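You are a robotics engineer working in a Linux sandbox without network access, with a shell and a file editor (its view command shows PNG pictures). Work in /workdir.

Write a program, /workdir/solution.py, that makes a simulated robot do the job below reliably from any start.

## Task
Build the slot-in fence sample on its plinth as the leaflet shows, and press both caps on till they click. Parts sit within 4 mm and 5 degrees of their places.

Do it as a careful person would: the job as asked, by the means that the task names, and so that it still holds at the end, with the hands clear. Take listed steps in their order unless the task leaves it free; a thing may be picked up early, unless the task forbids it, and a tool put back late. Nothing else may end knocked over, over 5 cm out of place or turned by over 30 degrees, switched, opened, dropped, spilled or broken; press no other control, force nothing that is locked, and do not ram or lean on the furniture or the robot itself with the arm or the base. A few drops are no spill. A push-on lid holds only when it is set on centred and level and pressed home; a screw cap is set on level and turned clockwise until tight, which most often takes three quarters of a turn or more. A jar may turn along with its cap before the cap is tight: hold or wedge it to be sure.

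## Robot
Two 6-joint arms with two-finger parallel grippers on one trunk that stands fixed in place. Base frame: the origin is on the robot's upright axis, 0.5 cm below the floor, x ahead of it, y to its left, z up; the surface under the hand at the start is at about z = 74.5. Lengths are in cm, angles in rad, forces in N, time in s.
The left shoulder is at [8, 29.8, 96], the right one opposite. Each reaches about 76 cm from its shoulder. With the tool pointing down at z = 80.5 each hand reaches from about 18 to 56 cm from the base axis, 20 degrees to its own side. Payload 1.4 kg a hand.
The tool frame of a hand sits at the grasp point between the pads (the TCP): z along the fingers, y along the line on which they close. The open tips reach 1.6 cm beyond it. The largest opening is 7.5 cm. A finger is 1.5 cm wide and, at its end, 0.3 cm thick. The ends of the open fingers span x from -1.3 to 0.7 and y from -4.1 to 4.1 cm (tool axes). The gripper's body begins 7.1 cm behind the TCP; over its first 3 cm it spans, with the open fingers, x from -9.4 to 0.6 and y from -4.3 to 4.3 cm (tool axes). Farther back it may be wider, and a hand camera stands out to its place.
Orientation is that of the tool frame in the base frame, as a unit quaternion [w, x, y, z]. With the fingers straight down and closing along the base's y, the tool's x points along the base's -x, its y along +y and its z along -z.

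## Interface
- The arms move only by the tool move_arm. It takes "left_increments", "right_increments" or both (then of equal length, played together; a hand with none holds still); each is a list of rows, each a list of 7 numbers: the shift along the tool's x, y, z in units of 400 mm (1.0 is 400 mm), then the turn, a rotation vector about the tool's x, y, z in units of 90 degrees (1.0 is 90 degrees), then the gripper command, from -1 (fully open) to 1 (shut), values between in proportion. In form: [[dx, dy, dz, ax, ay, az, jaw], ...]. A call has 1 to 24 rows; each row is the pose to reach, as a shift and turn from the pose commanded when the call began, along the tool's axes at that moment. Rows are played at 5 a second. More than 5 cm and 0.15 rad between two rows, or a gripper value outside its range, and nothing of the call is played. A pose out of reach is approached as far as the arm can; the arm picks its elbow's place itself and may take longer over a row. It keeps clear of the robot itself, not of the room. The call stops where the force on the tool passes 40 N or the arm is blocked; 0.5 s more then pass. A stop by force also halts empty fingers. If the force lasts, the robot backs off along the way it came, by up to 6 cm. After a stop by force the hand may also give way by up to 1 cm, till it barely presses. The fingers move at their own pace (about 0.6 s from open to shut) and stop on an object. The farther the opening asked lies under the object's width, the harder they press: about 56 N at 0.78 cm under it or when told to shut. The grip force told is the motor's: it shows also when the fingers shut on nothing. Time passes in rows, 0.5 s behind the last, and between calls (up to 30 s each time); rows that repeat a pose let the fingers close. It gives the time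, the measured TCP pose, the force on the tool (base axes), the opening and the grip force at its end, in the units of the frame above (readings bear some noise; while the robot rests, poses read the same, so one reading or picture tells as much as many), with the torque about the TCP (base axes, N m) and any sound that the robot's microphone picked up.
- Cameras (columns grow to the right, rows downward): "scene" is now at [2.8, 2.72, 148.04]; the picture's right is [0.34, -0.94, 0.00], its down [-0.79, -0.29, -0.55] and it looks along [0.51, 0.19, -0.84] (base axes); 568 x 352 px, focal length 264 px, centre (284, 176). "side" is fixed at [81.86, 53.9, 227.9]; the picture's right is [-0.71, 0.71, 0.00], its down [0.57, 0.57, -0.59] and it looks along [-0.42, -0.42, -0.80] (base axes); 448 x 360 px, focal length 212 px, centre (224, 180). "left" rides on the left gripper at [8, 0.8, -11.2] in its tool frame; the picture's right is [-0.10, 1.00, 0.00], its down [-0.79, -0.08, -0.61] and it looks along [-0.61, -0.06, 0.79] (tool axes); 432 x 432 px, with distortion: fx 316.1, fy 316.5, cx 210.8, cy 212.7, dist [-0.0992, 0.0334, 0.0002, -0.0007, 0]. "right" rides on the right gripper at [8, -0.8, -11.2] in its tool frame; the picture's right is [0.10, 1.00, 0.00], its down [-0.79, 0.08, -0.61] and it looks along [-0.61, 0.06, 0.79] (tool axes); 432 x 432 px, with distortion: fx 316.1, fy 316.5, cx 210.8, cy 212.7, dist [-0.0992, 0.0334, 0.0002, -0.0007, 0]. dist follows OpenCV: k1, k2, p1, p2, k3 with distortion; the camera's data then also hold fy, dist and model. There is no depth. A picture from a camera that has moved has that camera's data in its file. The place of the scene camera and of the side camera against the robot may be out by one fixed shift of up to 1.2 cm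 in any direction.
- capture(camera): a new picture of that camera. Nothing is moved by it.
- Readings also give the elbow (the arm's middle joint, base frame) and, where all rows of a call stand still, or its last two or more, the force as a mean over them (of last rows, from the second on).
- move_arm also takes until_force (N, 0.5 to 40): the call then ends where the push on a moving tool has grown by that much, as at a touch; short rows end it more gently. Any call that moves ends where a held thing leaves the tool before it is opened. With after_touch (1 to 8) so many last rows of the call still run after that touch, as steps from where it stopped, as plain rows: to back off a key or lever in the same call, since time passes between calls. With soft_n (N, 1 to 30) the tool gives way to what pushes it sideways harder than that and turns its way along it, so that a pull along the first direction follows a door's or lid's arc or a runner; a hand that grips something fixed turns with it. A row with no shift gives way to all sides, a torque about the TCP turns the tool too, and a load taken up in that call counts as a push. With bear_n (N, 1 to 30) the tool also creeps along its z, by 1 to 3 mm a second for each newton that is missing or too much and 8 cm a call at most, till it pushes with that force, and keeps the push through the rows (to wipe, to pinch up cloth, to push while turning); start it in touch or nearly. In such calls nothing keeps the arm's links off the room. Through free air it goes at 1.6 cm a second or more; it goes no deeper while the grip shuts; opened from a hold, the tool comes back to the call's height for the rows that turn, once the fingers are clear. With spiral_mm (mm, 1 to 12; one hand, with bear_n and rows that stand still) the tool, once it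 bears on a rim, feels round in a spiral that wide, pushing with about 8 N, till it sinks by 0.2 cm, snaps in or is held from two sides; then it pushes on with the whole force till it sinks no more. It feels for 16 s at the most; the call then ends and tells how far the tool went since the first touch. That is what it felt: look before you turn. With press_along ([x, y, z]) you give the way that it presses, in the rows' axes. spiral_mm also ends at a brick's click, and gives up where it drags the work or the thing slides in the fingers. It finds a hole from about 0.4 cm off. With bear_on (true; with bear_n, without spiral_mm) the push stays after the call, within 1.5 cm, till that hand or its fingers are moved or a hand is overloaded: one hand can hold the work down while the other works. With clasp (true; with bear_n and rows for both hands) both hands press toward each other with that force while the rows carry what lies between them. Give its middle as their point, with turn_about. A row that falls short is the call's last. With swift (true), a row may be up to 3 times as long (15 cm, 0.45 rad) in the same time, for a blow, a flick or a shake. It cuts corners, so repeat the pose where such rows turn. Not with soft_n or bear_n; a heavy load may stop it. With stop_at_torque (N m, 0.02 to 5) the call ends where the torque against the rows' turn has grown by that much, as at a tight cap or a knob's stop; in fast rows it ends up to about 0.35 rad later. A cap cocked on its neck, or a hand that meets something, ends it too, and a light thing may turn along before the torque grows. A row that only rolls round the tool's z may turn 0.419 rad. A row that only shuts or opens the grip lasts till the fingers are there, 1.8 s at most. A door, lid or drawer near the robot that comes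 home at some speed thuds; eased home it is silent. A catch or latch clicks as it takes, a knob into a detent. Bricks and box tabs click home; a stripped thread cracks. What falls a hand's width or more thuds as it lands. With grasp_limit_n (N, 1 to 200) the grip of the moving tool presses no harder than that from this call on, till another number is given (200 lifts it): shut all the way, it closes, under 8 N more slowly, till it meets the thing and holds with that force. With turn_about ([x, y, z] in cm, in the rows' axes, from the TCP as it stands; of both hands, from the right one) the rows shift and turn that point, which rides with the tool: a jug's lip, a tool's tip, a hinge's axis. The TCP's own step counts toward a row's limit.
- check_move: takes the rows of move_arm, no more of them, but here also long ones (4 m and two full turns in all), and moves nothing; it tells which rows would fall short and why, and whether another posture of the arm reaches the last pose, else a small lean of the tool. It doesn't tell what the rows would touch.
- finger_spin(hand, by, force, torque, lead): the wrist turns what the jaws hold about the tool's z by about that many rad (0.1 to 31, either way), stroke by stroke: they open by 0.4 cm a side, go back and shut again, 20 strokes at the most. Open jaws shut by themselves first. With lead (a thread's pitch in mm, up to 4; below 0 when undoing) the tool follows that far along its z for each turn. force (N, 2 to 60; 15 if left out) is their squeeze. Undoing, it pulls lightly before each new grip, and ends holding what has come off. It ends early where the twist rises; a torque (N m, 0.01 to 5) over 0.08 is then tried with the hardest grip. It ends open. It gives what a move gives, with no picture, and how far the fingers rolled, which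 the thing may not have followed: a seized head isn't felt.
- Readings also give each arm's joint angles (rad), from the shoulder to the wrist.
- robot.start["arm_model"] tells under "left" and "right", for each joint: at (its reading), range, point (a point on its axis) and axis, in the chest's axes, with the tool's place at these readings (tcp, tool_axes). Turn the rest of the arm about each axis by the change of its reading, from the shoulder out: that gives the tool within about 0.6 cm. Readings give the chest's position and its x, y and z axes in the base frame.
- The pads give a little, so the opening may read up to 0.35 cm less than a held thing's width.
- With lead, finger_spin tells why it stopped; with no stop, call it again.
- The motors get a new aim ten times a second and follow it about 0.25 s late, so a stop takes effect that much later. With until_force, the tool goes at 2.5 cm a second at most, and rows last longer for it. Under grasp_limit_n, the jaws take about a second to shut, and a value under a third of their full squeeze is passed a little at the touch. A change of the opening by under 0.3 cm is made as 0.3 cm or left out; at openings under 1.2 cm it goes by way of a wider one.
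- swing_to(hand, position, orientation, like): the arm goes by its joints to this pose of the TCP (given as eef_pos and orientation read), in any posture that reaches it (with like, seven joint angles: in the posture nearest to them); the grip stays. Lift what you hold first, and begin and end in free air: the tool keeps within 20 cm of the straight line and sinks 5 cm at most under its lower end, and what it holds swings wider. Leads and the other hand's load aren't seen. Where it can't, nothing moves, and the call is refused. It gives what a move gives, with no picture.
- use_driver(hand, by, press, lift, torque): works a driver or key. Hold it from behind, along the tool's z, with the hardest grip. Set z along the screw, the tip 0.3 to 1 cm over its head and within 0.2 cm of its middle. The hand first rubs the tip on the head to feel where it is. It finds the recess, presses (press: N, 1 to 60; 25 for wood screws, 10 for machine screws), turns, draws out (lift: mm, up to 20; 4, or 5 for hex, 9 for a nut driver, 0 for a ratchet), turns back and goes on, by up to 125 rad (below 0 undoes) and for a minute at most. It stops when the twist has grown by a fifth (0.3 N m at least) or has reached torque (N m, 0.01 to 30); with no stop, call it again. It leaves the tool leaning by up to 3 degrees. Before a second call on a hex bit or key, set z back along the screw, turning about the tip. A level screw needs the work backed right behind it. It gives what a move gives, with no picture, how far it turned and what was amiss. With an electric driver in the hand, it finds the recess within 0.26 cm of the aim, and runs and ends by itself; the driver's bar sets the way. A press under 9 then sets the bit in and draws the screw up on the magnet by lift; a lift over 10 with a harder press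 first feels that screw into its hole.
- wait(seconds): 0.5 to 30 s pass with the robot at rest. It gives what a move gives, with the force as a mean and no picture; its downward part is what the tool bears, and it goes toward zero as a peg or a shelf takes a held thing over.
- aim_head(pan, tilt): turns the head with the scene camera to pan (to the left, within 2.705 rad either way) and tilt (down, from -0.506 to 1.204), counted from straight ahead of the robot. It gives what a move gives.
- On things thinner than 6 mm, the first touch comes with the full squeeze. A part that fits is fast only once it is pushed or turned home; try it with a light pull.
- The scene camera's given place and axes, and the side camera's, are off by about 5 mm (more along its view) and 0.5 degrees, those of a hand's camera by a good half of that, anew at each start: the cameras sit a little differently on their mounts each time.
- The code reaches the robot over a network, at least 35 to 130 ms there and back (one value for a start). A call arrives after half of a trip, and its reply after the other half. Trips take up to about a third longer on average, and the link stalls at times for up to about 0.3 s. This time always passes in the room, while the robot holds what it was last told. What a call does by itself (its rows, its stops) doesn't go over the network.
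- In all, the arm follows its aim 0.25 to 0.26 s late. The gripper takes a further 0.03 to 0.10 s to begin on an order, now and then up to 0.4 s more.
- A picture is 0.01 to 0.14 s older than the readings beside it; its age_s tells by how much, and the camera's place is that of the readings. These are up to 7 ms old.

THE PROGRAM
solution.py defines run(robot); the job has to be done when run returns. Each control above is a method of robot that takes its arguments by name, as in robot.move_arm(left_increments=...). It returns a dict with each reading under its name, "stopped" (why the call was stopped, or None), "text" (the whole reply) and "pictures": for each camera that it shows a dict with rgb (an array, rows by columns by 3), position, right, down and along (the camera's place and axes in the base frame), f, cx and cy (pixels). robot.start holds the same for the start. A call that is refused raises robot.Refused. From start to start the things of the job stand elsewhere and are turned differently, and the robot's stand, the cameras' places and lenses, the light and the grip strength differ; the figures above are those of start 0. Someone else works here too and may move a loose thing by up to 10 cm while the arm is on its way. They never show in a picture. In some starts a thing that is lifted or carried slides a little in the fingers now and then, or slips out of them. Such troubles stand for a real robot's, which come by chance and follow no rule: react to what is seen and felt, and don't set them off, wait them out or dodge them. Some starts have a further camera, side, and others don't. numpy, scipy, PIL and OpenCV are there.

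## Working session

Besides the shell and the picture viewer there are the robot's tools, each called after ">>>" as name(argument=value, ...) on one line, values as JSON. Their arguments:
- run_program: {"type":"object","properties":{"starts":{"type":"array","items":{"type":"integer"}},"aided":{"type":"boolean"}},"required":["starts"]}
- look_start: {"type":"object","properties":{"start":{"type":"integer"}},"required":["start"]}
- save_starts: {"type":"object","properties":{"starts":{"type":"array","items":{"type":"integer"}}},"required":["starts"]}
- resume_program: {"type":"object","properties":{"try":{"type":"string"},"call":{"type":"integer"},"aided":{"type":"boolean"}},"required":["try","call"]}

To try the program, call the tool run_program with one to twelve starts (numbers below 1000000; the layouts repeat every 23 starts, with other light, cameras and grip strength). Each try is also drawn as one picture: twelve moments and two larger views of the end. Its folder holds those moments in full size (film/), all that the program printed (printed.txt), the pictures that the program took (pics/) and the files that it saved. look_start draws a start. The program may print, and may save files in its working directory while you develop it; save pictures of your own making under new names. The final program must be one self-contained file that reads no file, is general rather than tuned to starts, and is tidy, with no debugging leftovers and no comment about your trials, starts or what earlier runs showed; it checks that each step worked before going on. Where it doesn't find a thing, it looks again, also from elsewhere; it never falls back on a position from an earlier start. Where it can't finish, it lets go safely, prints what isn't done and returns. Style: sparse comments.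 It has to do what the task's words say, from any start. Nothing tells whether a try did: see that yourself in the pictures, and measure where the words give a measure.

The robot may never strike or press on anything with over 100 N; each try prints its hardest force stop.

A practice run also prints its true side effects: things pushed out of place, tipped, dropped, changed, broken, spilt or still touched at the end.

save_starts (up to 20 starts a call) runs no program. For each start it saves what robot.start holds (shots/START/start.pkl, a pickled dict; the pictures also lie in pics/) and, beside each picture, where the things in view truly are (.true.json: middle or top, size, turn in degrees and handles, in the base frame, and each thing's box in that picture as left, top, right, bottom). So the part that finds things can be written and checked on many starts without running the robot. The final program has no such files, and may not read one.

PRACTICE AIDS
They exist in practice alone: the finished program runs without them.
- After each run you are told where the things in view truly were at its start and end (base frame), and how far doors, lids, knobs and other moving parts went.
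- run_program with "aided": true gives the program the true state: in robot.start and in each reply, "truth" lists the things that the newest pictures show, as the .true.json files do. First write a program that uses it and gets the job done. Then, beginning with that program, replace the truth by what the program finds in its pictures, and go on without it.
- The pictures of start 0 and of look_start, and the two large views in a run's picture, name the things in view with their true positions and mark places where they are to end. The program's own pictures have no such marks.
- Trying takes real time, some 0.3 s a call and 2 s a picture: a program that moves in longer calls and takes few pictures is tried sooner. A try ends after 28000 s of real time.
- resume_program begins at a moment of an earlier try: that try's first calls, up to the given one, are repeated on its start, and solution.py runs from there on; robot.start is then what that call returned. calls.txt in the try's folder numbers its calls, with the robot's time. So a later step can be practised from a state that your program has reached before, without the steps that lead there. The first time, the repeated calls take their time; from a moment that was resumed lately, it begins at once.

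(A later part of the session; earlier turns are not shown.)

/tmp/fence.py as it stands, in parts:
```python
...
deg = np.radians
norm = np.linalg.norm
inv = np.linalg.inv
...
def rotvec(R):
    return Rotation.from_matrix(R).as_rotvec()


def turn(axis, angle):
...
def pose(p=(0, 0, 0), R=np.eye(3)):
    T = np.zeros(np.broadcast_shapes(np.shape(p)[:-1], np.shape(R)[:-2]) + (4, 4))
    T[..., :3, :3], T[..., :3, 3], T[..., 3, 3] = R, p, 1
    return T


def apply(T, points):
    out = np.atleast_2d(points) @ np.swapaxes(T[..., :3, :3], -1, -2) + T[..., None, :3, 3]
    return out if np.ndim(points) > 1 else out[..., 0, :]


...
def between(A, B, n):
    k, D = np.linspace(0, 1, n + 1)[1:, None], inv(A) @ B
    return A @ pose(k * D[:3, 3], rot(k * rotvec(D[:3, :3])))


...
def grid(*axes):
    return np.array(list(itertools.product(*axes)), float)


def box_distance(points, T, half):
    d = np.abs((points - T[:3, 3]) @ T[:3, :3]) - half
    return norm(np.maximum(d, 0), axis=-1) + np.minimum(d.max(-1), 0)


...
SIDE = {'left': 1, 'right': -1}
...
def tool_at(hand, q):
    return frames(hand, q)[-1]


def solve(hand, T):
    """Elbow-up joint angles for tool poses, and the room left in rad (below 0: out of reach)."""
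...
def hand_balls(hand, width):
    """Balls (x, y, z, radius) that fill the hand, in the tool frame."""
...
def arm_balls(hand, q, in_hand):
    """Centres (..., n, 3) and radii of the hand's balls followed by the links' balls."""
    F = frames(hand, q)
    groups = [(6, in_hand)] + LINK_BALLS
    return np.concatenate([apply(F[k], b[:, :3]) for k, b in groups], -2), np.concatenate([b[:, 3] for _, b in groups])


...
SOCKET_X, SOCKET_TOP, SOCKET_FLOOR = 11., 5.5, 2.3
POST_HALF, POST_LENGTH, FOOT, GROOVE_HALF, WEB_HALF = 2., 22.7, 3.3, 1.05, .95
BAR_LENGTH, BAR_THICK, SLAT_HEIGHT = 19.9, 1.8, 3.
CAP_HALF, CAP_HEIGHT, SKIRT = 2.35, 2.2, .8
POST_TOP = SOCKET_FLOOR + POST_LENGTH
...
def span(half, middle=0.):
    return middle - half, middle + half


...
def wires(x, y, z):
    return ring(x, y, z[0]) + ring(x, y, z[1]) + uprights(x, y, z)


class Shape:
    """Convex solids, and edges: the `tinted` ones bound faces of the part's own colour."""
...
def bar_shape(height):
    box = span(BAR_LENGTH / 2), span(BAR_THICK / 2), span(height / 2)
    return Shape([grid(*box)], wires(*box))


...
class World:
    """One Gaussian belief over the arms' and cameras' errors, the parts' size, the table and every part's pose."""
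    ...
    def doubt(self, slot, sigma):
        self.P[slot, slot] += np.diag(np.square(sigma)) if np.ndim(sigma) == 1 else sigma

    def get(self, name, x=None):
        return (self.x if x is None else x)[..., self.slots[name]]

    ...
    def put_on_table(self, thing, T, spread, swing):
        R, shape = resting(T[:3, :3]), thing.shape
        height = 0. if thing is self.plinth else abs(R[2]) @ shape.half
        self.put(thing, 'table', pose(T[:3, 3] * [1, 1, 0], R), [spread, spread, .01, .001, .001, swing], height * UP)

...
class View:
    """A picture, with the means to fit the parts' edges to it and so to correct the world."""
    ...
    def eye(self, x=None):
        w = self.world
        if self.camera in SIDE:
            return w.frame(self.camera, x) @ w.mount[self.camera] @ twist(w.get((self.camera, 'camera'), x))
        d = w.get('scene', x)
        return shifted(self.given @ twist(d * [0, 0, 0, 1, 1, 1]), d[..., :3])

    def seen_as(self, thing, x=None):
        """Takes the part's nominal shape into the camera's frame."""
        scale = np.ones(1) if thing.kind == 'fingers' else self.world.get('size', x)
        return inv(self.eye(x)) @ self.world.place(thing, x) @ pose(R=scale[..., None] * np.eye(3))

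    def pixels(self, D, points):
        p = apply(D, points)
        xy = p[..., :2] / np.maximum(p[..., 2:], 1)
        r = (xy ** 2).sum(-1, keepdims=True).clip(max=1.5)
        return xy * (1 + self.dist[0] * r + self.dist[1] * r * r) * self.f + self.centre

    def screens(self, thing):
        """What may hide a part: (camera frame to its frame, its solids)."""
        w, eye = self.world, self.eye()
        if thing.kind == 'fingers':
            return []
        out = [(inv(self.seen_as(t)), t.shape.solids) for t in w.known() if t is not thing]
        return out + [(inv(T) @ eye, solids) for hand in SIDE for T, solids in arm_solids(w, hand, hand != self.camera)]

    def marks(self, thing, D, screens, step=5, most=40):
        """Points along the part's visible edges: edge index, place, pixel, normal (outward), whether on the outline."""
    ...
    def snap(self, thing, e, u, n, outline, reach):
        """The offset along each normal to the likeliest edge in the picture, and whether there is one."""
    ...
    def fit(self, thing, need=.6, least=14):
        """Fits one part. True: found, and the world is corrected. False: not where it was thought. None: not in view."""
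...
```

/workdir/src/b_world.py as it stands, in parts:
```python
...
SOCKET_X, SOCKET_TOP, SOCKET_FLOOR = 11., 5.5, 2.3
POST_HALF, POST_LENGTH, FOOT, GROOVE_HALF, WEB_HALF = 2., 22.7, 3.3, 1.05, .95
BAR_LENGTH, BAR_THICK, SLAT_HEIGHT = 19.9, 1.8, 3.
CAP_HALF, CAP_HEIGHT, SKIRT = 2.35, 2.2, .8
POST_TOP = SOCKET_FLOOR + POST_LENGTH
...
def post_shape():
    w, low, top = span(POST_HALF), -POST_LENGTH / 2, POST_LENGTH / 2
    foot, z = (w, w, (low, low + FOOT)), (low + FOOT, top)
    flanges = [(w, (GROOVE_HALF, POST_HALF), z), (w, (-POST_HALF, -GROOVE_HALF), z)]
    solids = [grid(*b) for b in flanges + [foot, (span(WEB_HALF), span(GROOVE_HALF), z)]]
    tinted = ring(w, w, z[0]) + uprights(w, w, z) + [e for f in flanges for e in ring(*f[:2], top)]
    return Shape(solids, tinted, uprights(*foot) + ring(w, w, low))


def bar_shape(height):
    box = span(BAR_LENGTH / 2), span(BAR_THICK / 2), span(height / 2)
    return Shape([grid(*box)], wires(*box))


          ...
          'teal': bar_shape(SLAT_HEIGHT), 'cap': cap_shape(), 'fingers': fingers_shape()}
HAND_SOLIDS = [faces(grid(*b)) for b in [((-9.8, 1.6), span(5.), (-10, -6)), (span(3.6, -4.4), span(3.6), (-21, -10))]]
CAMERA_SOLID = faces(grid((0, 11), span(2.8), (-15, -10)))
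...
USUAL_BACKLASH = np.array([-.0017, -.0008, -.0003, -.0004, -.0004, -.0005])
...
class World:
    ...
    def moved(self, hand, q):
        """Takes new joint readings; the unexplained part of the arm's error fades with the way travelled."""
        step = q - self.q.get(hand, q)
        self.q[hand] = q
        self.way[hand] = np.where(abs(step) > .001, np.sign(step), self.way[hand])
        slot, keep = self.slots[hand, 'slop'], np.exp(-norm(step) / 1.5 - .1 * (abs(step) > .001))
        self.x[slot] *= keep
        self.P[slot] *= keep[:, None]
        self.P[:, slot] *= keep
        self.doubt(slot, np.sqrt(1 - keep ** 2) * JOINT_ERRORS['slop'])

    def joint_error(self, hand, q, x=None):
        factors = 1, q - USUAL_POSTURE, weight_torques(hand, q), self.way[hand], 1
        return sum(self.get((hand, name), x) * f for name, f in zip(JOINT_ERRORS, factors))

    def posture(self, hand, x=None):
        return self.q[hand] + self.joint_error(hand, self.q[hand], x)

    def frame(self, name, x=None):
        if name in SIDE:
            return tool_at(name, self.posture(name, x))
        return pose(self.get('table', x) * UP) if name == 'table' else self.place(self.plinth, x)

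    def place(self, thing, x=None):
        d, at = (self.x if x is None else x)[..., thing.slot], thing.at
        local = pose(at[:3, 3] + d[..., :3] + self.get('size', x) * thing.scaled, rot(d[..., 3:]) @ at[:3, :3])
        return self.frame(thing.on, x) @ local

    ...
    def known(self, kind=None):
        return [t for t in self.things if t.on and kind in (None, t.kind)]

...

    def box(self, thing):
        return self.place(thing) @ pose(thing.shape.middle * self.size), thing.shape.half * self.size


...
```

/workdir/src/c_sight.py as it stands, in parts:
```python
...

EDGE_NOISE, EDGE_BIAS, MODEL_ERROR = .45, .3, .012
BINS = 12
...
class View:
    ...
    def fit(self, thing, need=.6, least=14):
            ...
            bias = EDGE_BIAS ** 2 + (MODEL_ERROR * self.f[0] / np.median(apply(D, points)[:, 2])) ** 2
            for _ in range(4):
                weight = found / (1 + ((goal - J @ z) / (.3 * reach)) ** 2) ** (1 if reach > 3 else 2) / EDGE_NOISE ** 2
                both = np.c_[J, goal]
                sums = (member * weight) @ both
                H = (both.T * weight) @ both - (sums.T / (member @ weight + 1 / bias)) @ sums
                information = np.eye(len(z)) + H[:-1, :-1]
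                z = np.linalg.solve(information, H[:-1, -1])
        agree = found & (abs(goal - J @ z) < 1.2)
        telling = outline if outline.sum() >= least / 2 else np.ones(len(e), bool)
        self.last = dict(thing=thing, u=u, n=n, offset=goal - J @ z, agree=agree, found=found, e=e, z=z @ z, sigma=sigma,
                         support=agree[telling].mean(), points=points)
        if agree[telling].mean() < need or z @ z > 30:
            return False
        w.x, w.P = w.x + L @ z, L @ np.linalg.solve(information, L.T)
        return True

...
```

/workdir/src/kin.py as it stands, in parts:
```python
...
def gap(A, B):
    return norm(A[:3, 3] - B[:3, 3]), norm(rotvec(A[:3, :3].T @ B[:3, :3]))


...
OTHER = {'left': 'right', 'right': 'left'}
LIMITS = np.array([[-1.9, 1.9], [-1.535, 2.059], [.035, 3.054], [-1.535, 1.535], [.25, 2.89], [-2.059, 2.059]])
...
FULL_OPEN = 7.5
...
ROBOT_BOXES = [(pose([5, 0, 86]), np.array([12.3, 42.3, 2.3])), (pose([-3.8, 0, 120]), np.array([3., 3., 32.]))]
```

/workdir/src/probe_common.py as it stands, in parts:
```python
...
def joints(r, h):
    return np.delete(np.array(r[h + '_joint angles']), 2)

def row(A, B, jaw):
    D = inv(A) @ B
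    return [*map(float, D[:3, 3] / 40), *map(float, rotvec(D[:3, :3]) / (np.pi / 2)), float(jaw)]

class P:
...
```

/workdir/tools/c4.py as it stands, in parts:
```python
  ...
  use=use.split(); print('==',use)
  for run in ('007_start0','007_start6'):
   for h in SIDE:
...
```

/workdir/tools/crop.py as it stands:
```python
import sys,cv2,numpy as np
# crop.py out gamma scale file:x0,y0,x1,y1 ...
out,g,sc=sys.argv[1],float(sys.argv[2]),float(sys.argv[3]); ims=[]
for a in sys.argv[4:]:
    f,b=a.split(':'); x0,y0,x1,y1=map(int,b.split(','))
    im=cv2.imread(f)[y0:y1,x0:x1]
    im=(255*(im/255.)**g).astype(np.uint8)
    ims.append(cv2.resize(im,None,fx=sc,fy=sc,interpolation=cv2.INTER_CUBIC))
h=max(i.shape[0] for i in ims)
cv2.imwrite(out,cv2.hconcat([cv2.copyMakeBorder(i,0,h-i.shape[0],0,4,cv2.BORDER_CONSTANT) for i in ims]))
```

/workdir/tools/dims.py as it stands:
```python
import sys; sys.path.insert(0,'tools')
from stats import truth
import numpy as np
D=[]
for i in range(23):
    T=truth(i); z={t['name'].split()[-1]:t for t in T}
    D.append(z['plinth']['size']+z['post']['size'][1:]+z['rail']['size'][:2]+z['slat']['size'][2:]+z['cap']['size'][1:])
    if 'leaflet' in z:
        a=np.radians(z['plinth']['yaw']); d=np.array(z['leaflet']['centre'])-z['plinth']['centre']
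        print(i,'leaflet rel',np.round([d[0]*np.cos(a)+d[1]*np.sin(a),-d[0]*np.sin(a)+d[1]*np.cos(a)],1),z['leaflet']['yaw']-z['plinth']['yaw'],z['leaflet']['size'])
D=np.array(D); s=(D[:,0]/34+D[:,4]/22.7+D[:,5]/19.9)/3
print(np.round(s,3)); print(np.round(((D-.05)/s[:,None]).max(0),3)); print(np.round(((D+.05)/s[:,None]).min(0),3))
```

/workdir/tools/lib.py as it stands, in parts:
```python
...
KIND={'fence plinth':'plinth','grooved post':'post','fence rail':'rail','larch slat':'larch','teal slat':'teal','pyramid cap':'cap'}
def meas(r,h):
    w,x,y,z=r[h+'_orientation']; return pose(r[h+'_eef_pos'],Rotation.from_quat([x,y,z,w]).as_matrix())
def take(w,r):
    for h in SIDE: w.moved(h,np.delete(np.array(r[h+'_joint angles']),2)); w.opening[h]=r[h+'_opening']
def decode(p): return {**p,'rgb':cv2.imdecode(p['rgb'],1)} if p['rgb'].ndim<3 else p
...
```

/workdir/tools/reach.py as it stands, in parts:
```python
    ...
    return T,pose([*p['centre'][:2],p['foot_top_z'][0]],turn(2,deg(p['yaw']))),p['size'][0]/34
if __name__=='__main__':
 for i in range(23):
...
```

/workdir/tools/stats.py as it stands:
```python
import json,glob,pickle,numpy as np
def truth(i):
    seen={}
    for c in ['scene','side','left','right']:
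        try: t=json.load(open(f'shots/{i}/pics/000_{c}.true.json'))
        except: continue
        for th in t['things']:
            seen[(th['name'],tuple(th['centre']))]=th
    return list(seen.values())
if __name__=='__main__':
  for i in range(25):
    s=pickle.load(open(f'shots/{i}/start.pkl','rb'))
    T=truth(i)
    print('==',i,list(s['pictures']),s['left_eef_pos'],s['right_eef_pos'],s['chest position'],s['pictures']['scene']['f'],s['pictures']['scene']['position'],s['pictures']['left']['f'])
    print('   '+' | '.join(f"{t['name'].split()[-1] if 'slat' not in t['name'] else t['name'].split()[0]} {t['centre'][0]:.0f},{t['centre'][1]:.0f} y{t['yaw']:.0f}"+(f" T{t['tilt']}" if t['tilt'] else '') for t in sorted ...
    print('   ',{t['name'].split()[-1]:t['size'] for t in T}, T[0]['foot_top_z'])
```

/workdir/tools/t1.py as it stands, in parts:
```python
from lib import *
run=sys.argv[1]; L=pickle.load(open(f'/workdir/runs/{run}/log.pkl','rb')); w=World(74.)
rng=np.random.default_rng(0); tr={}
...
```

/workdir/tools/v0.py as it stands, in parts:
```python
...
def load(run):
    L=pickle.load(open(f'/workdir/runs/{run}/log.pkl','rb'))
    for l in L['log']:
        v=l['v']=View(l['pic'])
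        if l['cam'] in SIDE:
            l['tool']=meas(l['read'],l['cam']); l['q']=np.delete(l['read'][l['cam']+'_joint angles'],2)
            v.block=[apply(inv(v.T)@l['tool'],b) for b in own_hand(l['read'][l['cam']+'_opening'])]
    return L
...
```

View /workdir/v/a.png

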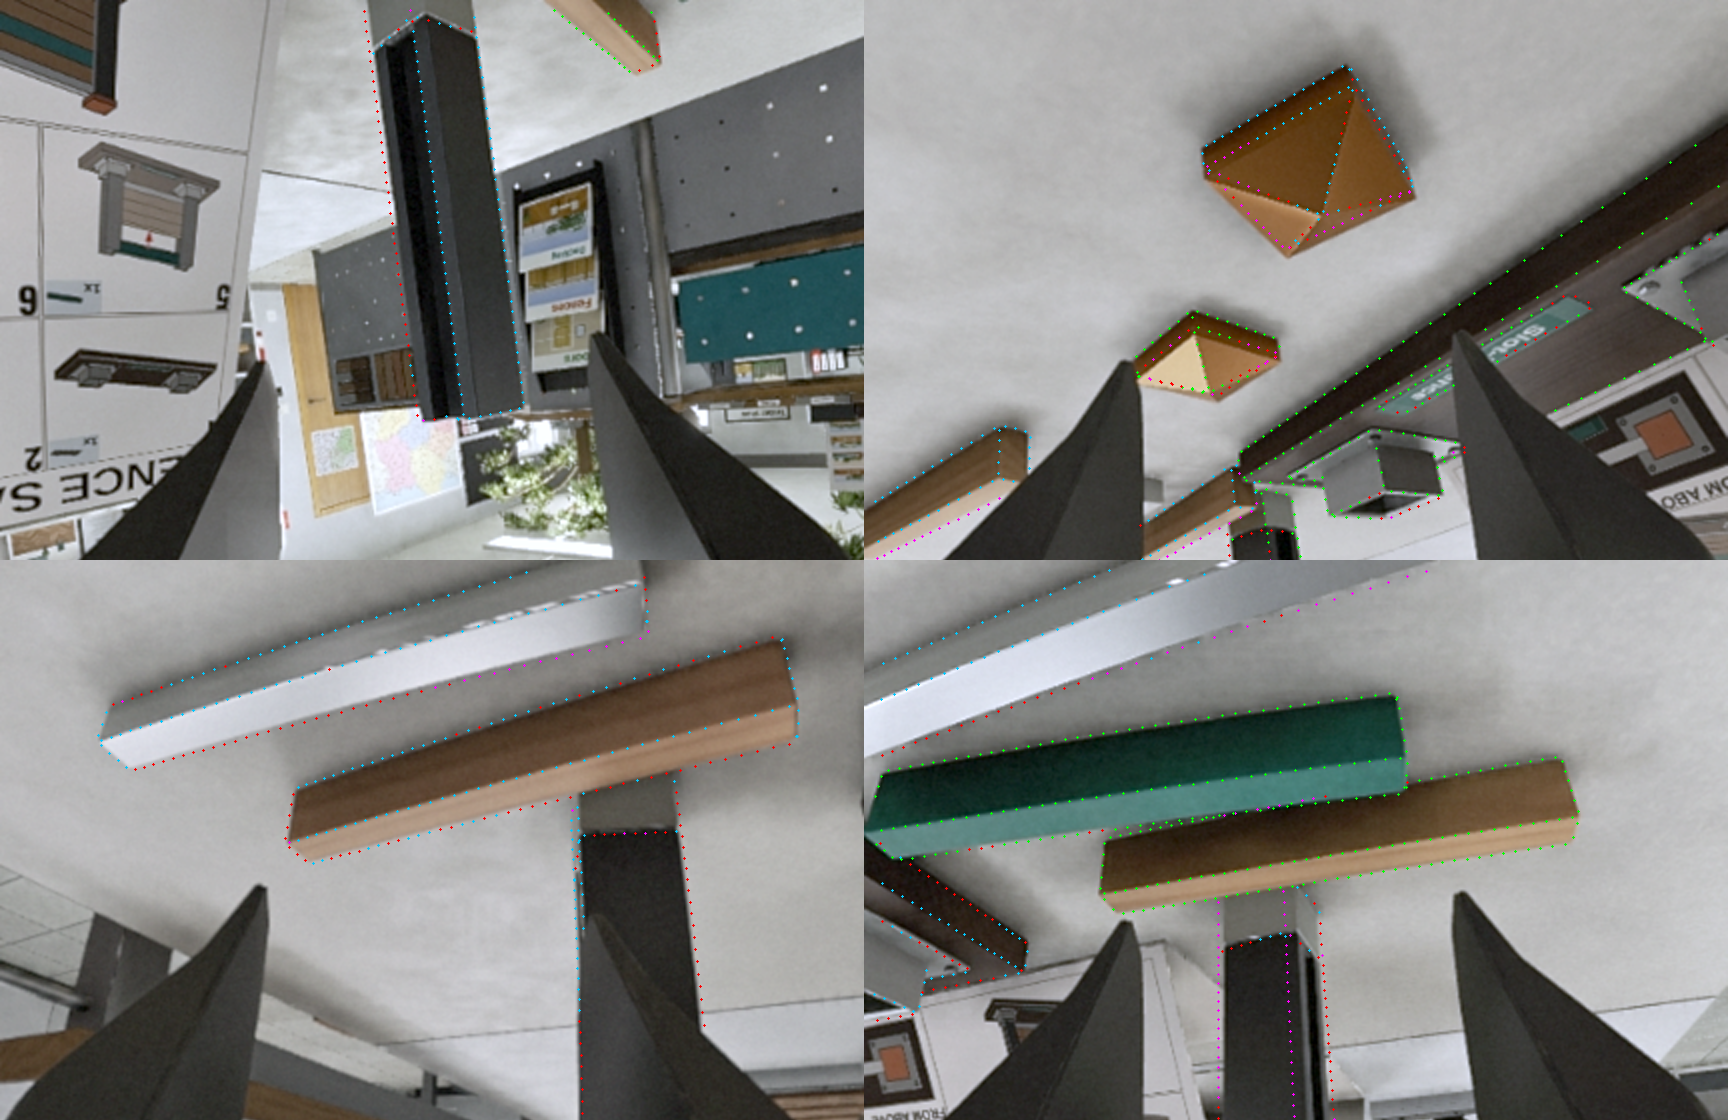

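```bash
cd /workdir/tools; cat > dimfit.py <<'E'
from lib import *
import fence,copy
def refine(kind,items,names,build,rounds=6,doubt=(.3,.3,.02,.002,.002,.06)):
    """items: (view, thing); every view has its own world."""
    for it in range(rounds):
        sh=build(); H=0;g=0;sup=[]; dE=[]
        for k in names:
            setattr(fence,k,getattr(fence,k)+1e-4); dE.append((build().edges-sh.edges)/1e-4); setattr(fence,k,getattr(fence,k)-1e-4)
        for v,th in items:
            w=v.world; x0,P0=w.x.copy(),w.P.copy(); th.shape=sh; w.doubt(th.slot,doubt); L=np.linalg.cholesky(w.P+1e-14*np.eye(len(w.x)))
            if v.fit(th,need=.35,least=40):
                a=v.last; sup.append(a['support']); D=v.seen_as(th); pts,e,n=a['points'],a['e'],a['n']; u=v.pixels(D,pts); E=sh.edges
                _,_,_,_,ol=v.marks(th,D,v.screens(th))
                t=norm(pts-E[e,0],axis=1)/norm(E[e,1]-E[e,0],axis=1)
                r,f=v.snap(th,e,u,n,np.zeros(len(e),bool),np.full(len(e),3.))
                J=((v.pixels(v.seen_as(th,w.x+1e-3*L.T),pts)-u)*n).sum(-1).T/1e-3
                Jd=np.array([((v.pixels(D,pts+1e-4*(d[e,0]*(1-t[:,None])+d[e,1]*t[:,None]))-u)*n).sum(-1)/1e-4 for d in dE]).T
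                wt=f/(1+(r/1.5)**2)/.8**2; A=np.c_[Jd,r]; B=(J.T*wt)@A; M=(A.T*wt)@A-B.T@np.linalg.solve(np.eye(len(L))+(J.T*wt)@J,B)
                H=H+M[:-1,:-1]; g=g+M[:-1,-1]
            w.x,w.P=x0,P0
        H=H+np.eye(len(names))
        for k,x in zip(names,np.linalg.solve(H,g)): setattr(fence,k,getattr(fence,k)+x)
    print(kind,len(sup),'support %.2f'%np.mean(sup),{k:'%.3f±%.3f'%(getattr(fence,k),s) for k,s in zip(names,np.sqrt(np.diag(inv(H))))})
if __name__=='__main__':
  items={}
  for run in ('007_start0','007_start6'):
    L=pickle.load(open(f'/workdir/runs/{run}/log.pkl','rb')); w=World(74.)
    for t in L['truth']:
        k=KIND.get(t['name'])
        if k: w.put_on_table([a for a in w.things if a.kind==k and not a.on][0],pose(t['centre'],turn(2,deg(t['yaw']))),.05,.005)
    for p in range(2):
      for l in L['log']:
        take(w,l['read']); v=View(w,l['cam'],decode(l['pic']))
        if l['cam'] in SIDE: w.mount.setdefault(l['cam'],inv(meas(l['read'],l['cam']))@v.given)
        if p==0 or l['tag']!='plinth' and 0: v.fit(w.plinth)
        elif l['cam'] in SIDE:
            v.world=copy.deepcopy(w); v.fit(v.world.plinth)
            for th in v.world.things[1:]: items.setdefault(th.kind,[]).append((v,th))
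    print(w.size,w.table)
  fence.CAP_LOW=0
  def cap():
    w=span(fence.CAP_HALF); skirt,apex=(w,w,(-1.1,-1.1+fence.SKIRT)),(0,0,-1.1+fence.CAP_HEIGHT)
    return Shape([np.vstack([grid(*skirt),apex])],wires(*skirt)+[(c,apex) for c in grid(w,w,[skirt[2][1]])])
  refine('cap',items['cap'],['CAP_HALF','SKIRT','CAP_HEIGHT'],cap)
  refine('post',items['post'],['POST_HALF','FOOT','POST_LENGTH','GROOVE_HALF'],fence.post_shape)
  refine('slat',items['larch']+items['teal'],['BAR_LENGTH','BAR_THICK','SLAT_HEIGHT'],lambda:fence.bar_shape(fence.SLAT_HEIGHT))
  fence.RH=1.8
  refine('rail',items['rail'],['BAR_LENGTH','BAR_THICK','RH'],lambda:fence.bar_shape(fence.RH))
E
time python dimfit.py; cd ..; python tools/dims.py 2>&1 | tail -12
```

```text
0.9927073527296387 74.41032747438184
1.0813365880211652 73.91646293276283
cap 94 support 0.96 {'CAP_HALF': '2.360±0.002', 'SKIRT': '1.189±0.004', 'CAP_HEIGHT': '2.215±0.005'}
post 70 support 0.93 {'POST_HALF': '1.927±0.002', 'FOOT': '3.084±0.011', 'POST_LENGTH': '22.532±0.022', 'GROOVE_HALF': '0.948±0.023'}
slat 62 support 0.80 {'BAR_LENGTH': '19.899±0.020', 'BAR_THICK': '1.709±0.004', 'SLAT_HEIGHT': '2.888±0.005'}
rail 18 support 0.78 {'BAR_LENGTH': '19.933±0.043', 'BAR_THICK': '1.638±0.005', 'RH': '1.763±0.009'}
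0 leaflet rel [-4.9 18.8] 3.0 [38.9, 17.8, 24.6]
2 leaflet rel [-2.4 21.6] -3.0 [39.2, 18.0, 24.8]
4 leaflet rel [ 0.9 22.5] -3.0 [43.5, 20.0, 27.5]
21 leaflet rel [ 0.5 19.8] 1.0 [41.3, 18.9, 26.1]
[0.986 0.972 0.986 1.054 0.982 1.009 1.082 0.944 0.965 1.029 1.061 1.047
 0.939 0.965 1.031 0.93  1.025 0.982 0.924 1.004 0.988 0.937 1.035]
[33.992 11.995  5.499  3.997 22.686 19.882  1.798  2.993  4.704  2.195]
[33.999 12.001  5.502  4.002 22.699 19.901  1.8    3.003  4.698  2.205]
real	4m8.317s
user	8m5.707s
sys	0m1.653s
```

```bash
cd /workdir; python - <<'E'
import re
p='src/b_world.py'; s=open(p).read()
s=s.replace("POST_HALF, POST_LENGTH, FOOT, GROOVE_HALF, WEB_HALF = 2., 22.7, 3.3, 1.05, .95","POST_HALF, POST_LENGTH, FOOT, GROOVE_HALF, WEB_HALF = 2., 22.7, 3.2, 1., .95")
s=s.replace("CAP_HALF, CAP_HEIGHT, SKIRT = 2.35, 2.2, .8","CAP_HALF, CAP_HEIGHT, SKIRT = 2.35, 2.2, 1.2\nBEVEL = .055")
s=s.replace("w, low, top = span(POST_HALF), -POST_LENGTH / 2, POST_LENGTH / 2","w, low, top = span(POST_HALF - BEVEL), BEVEL - POST_LENGTH / 2, POST_LENGTH / 2 - BEVEL")
s=s.replace("foot, z = (w, w, (low, low + FOOT)), (low + FOOT, top)","foot, z = (w, w, (low, low + FOOT - BEVEL)), (low + FOOT - BEVEL, top)")
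s=s.replace("flanges = [(w, (GROOVE_HALF, POST_HALF), z), (w, (-POST_HALF, -GROOVE_HALF), z)]","flanges = [(w, (GROOVE_HALF, w[1]), z), (w, (w[0], -GROOVE_HALF), z)]")
s=s.replace("box = span(BAR_LENGTH / 2), span(BAR_THICK / 2), span(height / 2)","box = span(BAR_LENGTH / 2 - BEVEL / 2), span(BAR_THICK / 2 - BEVEL), span(height / 2 - BEVEL)")
s=s.replace("self.way[hand] = np.where(abs(step) > .001, np.sign(step), self.way[hand])","self.way[hand] = np.clip(self.way[hand] + step / np.maximum(-USUAL_BACKLASH, .001), -1, 1)")
open(p,'w').write(s)
p='src/c_sight.py'; s=open(p).read()
s=s.replace("= .45, .3, .012","= .45, .3, .025")
s=s.replace("agree = found & (abs(goal - J @ z) < 1.2)","agree = found & (abs(goal - J @ z) < .6 + 2 * np.sqrt(bias))")
open(p,'w').write(s)
E
cat > src/d_motion.py <<'E'
# ---------------------------------------------------------------- moving

FRICTION = np.array([.005, .014, .012, .012, .009, .007])
DROOP = np.array([0., -.003, 0, 0, 0, 0])
LEVERS = np.array([1., 1., .8, .5, .4, .3])


class Trouble(Exception):
    """A step did not go as it should."""


def read_pose(reply, hand):
    w, x, y, z = reply[hand + '_orientation']
    return pose(reply[hand + '_eef_pos'], Rotation.from_quat([x, y, z, w]).as_matrix())


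def in_steps(hand, postures, step, swing):
    """Fills in postures between the given ones, so that the tool moves and turns by no more than this in a step."""
    out = []
    for a, b in zip(postures, postures[1:]):
        for n in itertools.count(1):
            T = tool_at(hand, np.linspace(a, b, n + 1))
            moved, turned = gap(T[:-1], T[1:])
            if moved.max() <= step and turned.max() <= swing:
                break
        out += list(np.linspace(a, b, n + 1)[1:])
    return np.array(out)


class Space:
    """The room that one arm has among everything that is known."""

    def __init__(self, world, hand, skip=(), load=None, width=None, fixtures=()):
        self.hand, self.table = hand, world.table
        self.balls = hand_balls(hand, world.opening[hand] if width is None else width)
        held = world.held(hand)
        load = load or held and (held, inv(world.frame(hand)) @ world.place(held))
        if load and load[0] not in skip:
            self.balls = np.r_[self.balls, part_balls(*load, world.size)]
        self.boxes = ROBOT_BOXES + list(fixtures)
        self.boxes += [box for t in world.known() if t not in (*skip, held, load and load[0]) for box in world.boxes(t)]
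        other = OTHER[hand]
        self.other = arm_balls(other, world.posture(other), hand_balls(other, world.opening[other]))

    def clearance(self, q, with_other=True, floor=0.):
        centres, radii = arm_balls(self.hand, q, self.balls)
        d = centres[..., 2] - self.table + floor
        for T, half in self.boxes:
            d = np.minimum(d, box_distance(centres, T, half))
        if with_other:
            d = np.minimum(d, (norm(centres[..., None, :] - self.other[0], axis=-1) - self.other[1]).min(-1) - .5)
        return (d - radii).min(-1)

    def route(self, start, goal, margin, rng):
        """Postures that lead from start to goal, found by growing a tree from either end; None if there are none."""
        ends = np.array([start, goal])
        allowed = self.clearance(ends) - .1

        def free(a, b):
            Q = np.linspace(a, b, 2 + int(norm((b - a) * LEVERS) / .025))
            need = np.minimum(margin, (allowed + 4 * norm((Q[:, None] - ends) * LEVERS, axis=-1)).min(1))
            solved, room = solve(self.hand, tool_at(self.hand, Q))
            return (self.clearance(Q) > need).all() and (room > 0).all() and abs(solved - Q).max() < .01

        def grow(tree, target, limit):
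            way = min(tree, key=lambda way: norm((way[-1] - target) * LEVERS))
            q = way[-1] + (target - way[-1]) * min(1, limit / (norm((target - way[-1]) * LEVERS) + 1e-9))
            if free(way[-1], q):
                tree.append(way + [q])
                return tree[-1]

        if free(start, goal):
            return [start, goal]
        trees = [[start]], [[goal]]
        for k in range(900):
            target = ends[rng.integers(2)] + rng.normal(0, rng.choice([.15, .4, .8]), 6)
            near = grow(trees[k % 2], target.clip(LIMITS[:, 0] + .05, LIMITS[:, 1] - .05), .3)
            far = near and grow(trees[1 - k % 2], near[-1], 9.)
            if far:
                way = (far + near[-2::-1]) if k % 2 else (near + far[-2::-1])
                short = way[:1]
                while len(way) > 1:
                    way = way[next(j for j in range(len(way) - 1, 0, -1) if j == 1 or free(way[0], way[j])):]
                    short.append(way[0])
                return short
        return None


def part_balls(thing, T, size):
    half = thing.shape.half * size
    radius = np.sort(half)[:2].mean() if thing.kind != 'cap' else half[2]
    centres = grid(*[np.linspace(-max(h - radius, 0), max(h - radius, 0), int(np.ceil(h / radius * 1.3 - .6))) for h in half])
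    return np.c_[apply(T, centres), np.full(len(centres), radius * 1.15)]


class Body:
    """Moves the arms to true poses, allowing for their errors and for the friction in their joints."""

    def __init__(self, robot, world):
        self.robot, self.world, self.rng = robot, world, np.random.default_rng(0)
        self.take(robot.start)
        self.aim = dict(world.q)
        self.jaw = {hand: -1. for hand in SIDE}
        self.slack = {hand: np.array([DROOP - FRICTION, DROOP + FRICTION]) for hand in SIDE}

    def take(self, reply):
        self.reply = reply
        for hand in SIDE:
            self.world.moved(hand, np.delete(reply[hand + '_joint angles'], 2))
            self.world.opening[hand] = reply[hand + '_opening']

    def play(self, hand, aims, **options):
        """Commands these postures row by row. False if the call was cut short."""
        for first in range(0, len(aims), 24):
            part = aims[first:first + 24]
            D = inv(tool_at(hand, self.aim[hand])) @ tool_at(hand, part)
            rows = np.c_[D[:, :3, 3] / 40, rotvec(D[:, :3, :3]) / QUARTER, np.full(len(D), self.jaw[hand])]
            self.take(self.robot.move_arm(**{hand + '_increments': rows.tolist()}, **options))
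            self.aim[hand] = part[-1]
            if self.reply['stopped'] or any(hand + ' hand' in key for key in self.reply):
                self.aim[hand] = self.world.q[hand]
                return False
        return True

    def follow(self, hand, postures, free=True, **options):
        """Goes through true postures. Each joint is aimed beyond its goal by the slack that its friction takes up."""
        w, slack = self.world, self.slack[hand]
        began, at, aims = w.q[hand], w.posture(hand), [self.aim[hand]]
        lag, way = self.aim[hand] - began, np.zeros(6)
        for q in postures:
            moving = abs(q - at) > .0007
            way, at = np.where(moving, np.sign(q - at), way), np.where(moving, q, at)
            error = w.joint_error(hand, at) + w.get((hand, 'backlash')) * np.where(way, way - w.way[hand], 0)
            aims.append(at - error + np.choose(way.astype(int) + 1, [slack[0], lag, slack[1]]))
        done = self.play(hand, in_steps(hand, aims + aims[-1:], 4.8, .14), **options)
        if done and free:
            lag, slid = self.aim[hand] - w.q[hand], (w.q[hand] - began) * way > .001
            for j in np.flatnonzero(way):
                side = int(way[j] > 0)
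                if slid[j] or len(postures) > 2 or (lag[j] - slack[side, j]) * way[j] > 0:
                    slack[side, j] += np.clip(.7 * (lag[j] - slack[side, j]), -.006, .006)
        return done

    def line(self, hand, T, step=1.5, **options):
        start = self.world.frame(hand)
        far, turned = gap(start, T)
        Q, room = solve(hand, between(start, T, 1 + int(max(far / step, turned / .08))))
        if room.min() < -.005:
            raise Trouble('a straight move is out of reach')
        return self.follow(hand, Q, **options)

    def settle(self, hand, T, within=.08, tries=5, **options):
        """Goes straight to a pose in free air, and corrects till it is there."""
        for _ in range(tries):
            far, turned = gap(self.world.frame(hand), T)
            if far < within and turned < within / 15:
                break
            if not self.line(hand, T, **options):
                raise Trouble('the arm met something')

    def travel(self, hand, goal, space, margin=2.5):
        way = space.route(self.world.posture(hand), goal, margin, self.rng)
        if way is None:
            raise Trouble('no free way')
        step = 2.5 if self.world.held(hand) else 4.
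        legs = [in_steps(hand, leg, step, step / 32) for leg in zip(way, way[1:])]
        if not self.follow(hand, np.concatenate([np.r_[leg, leg[-1:]] for leg in legs])):
            raise Trouble('the arm met something on its way')

    def grip(self, hand, width, **options):
        self.jaw[hand] = float(np.clip(1 - 2 * width / FULL_OPEN, -1, 1))
        self.play(hand, np.array([self.aim[hand]] * 3), **options)
        return self.world.opening[hand]


E
python - <<'E'
p='/workdir/src/b_world.py'; s=open(p).read()
s=s.replace('''    def box(self, thing):
        return self.place(thing) @ pose(thing.shape.middle * self.size), thing.shape.half * self.size
''','''    def boxes(self, thing):
        T, s = self.place(thing), self.size
        if thing is not self.plinth:
            return [(T, thing.shape.half * s)]
        leaflet = pose([0, 24, 0], turn(0, -LEAFLET_LEAN)) @ pose([0, 0, 0])
        return [(T @ pose(s * np.array(middle)), s * np.array(half)) for middle, half in PLINTH_BOXES] + \\
            [(T @ box, half) for box, half in LEAFLET_BOXES]
''').replace('''        leaflet = pose([0, 24, 0], turn(0, -LEAFLET_LEAN)) @ pose([0, 0, 0])
''','')
s=s.replace('''HAND_SOLIDS =''','''PLINTH_BOXES = [((0, 0, 1.35), (17.1, 6.1, 1.35))] + [((x, 0, 4), (2.5, 2.5, 1.5)) for x in (-SOCKET_X, SOCKET_X)]
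LEAFLET_BOXES = [(pose([0, 27, 0], turn(0, -.55)) @ pose([0, -8, 4]), np.array([25., 7., 22.]))]
HAND_SOLIDS =''')
open(p,'w').write(s)
E
grep -h -o '"name": "fence sample leaflet"[^}]*' shots/*/pics/*.true.json | sort -u | cut -c30-140; python tools/crop.py v/a.png 0.8 4 shots/0/pics/000_side.png:120,110,320,280 shots/8/pics/000_side.png:120,110,320,280
```

```text
", "centre": [70.4, 33.5, 86.8], "size": [38.9, 17.8, 24.6], "yaw": -73.0, "tilt": 0, "foot_top_z": [74.5, 99.1
", "centre": [70.4, 33.5, 86.8], "size": [38.9, 17.8, 24.6], "yaw": -73.0, "tilt": 0, "foot_top_z": [74.5, 99.1
", "centre": [70.4, 33.5, 86.8], "size": [38.9, 17.8, 24.6], "yaw": -73.0, "tilt": 0, "foot_top_z": [74.5, 99.1
", "centre": [70.4, 33.5, 86.8], "size": [38.9, 17.8, 24.6], "yaw": -73.0, "tilt": 0, "foot_top_z": [74.5, 99.1
", "centre": [70.4, 33.5, 86.8], "size": [38.9, 17.8, 24.6], "yaw": -73.0, "tilt": 0, "foot_top_z": [74.5, 99.1
", "centre": [70.4, 33.5, 86.8], "size": [38.9, 17.8, 24.6], "yaw": -73.0, "tilt": 0, "foot_top_z": [74.5, 99.1
", "centre": [70.4, 33.5, 86.8], "size": [38.9, 17.8, 24.6], "yaw": -73.0, "tilt": 0, "foot_top_z": [74.5, 99.1
", "centre": [70.4, 33.5, 86.8], "size": [38.9, 17.8, 24.6], "yaw": -73.0, "tilt": 0, "foot_top_z": [74.5, 99.1
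", "centre": [72.5, 29.1, 86.1], "size": [40.5, 18.6, 25.6], "yaw": -76.0, "tilt": 0, "foot_top_z": [73.3, 98.9
", "centre": [72.5, 29.1, 86.1], "size": [40.5, 18.6, 25.6], "yaw": -76.0, "tilt": 0, "foot_top_z": [73.3, 98.9
", "centre": [72.5, 29.1, 86.1], "size": [40.5, 18.6, 25.6], "yaw": -76.0, "tilt": 0, "foot_top_z": [73.3, 98.9
", "centre": [72.5, 29.1, 86.1], "size": [40.5, 18.6, 25.6], "yaw": -76.0, "tilt": 0, "foot_top_z": [73.3, 98.9
", "centre": [72.9, 15.8, 86.1], "size": [41.3, 18.9, 26.1], "yaw": -88.0, "tilt": 0, "foot_top_z": [73.1, 99.1
", "centre": [72.9, 15.8, 86.1], "size": [41.3, 18.9, 26.1], "yaw": -88.0, "tilt": 0, "foot_top_z": [73.1, 99.1
", "centre": [72.9, 15.8, 86.1], "size": [41.3, 18.9, 26.1], "yaw": -88.0, "tilt": 0, "foot_top_z": [73.1, 99.1
", "centre": [72.9, 15.8, 86.1], "size": [41.3, 18.9, 26.1], "yaw": -88.0, "tilt": 0, "foot_top_z": [73.1, 99.1
", "centre": [74.7, 32.2, 86.0], "size": [39.2, 18.0, 24.8], "yaw": -81.0, "tilt": 0, "foot_top_z": [73.6, 98.3
", "centre": [74.7, 32.2, 86.0], "size": [39.2, 18.0, 24.8], "yaw": -81.0, "tilt": 0, "foot_top_z": [73.6, 98.3
", "centre": [74.7, 32.2, 86.0], "size": [39.2, 18.0, 24.8], "yaw": -81.0, "tilt": 0, "foot_top_z": [73.6, 98.3
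", "centre": [74.7, 32.2, 86.0], "size": [39.2, 18.0, 24.8], "yaw": -81.0, "tilt": 0, "foot_top_z": [73.6, 98.3
", "centre": [75.9, 27.2, 87.2], "size": [43.5, 20.0, 27.5], "yaw": -79.0, "tilt": 0, "foot_top_z": [73.4, 100.
", "centre": [75.9, 27.2, 87.2], "size": [43.5, 20.0, 27.5], "yaw": -79.0, "tilt": 0, "foot_top_z": [73.4, 100.
", "centre": [75.9, 27.2, 87.2], "size": [43.5, 20.0, 27.5], "yaw": -79.0, "tilt": 0, "foot_top_z": [73.4, 100.
", "centre": [75.9, 27.2, 87.2], "size": [43.5, 20.0, 27.5], "yaw": -79.0, "tilt": 0, "foot_top_z": [73.4, 100.
", "centre": [77.5, 19.2, 86.1], "size": [40.5, 18.6, 25.6], "yaw": -80.0, "tilt": 0, "foot_top_z": [73.3, 98.9
", "centre": [77.5, 19.2, 86.1], "size": [40.5, 18.6, 25.6], "yaw": -80.0, "tilt": 0, "foot_top_z": [73.3, 98.9
", "centre": [77.5, 19.2, 86.1], "size": [40.5, 18.6, 25.6], "yaw": -80.0, "tilt": 0, "foot_top_z": [73.3, 98.9
", "centre": [77.5, 19.2, 86.1], "size": [40.5, 18.6, 25.6], "yaw": -80.0, "tilt": 0, "foot_top_z": [73.3, 98.9
```

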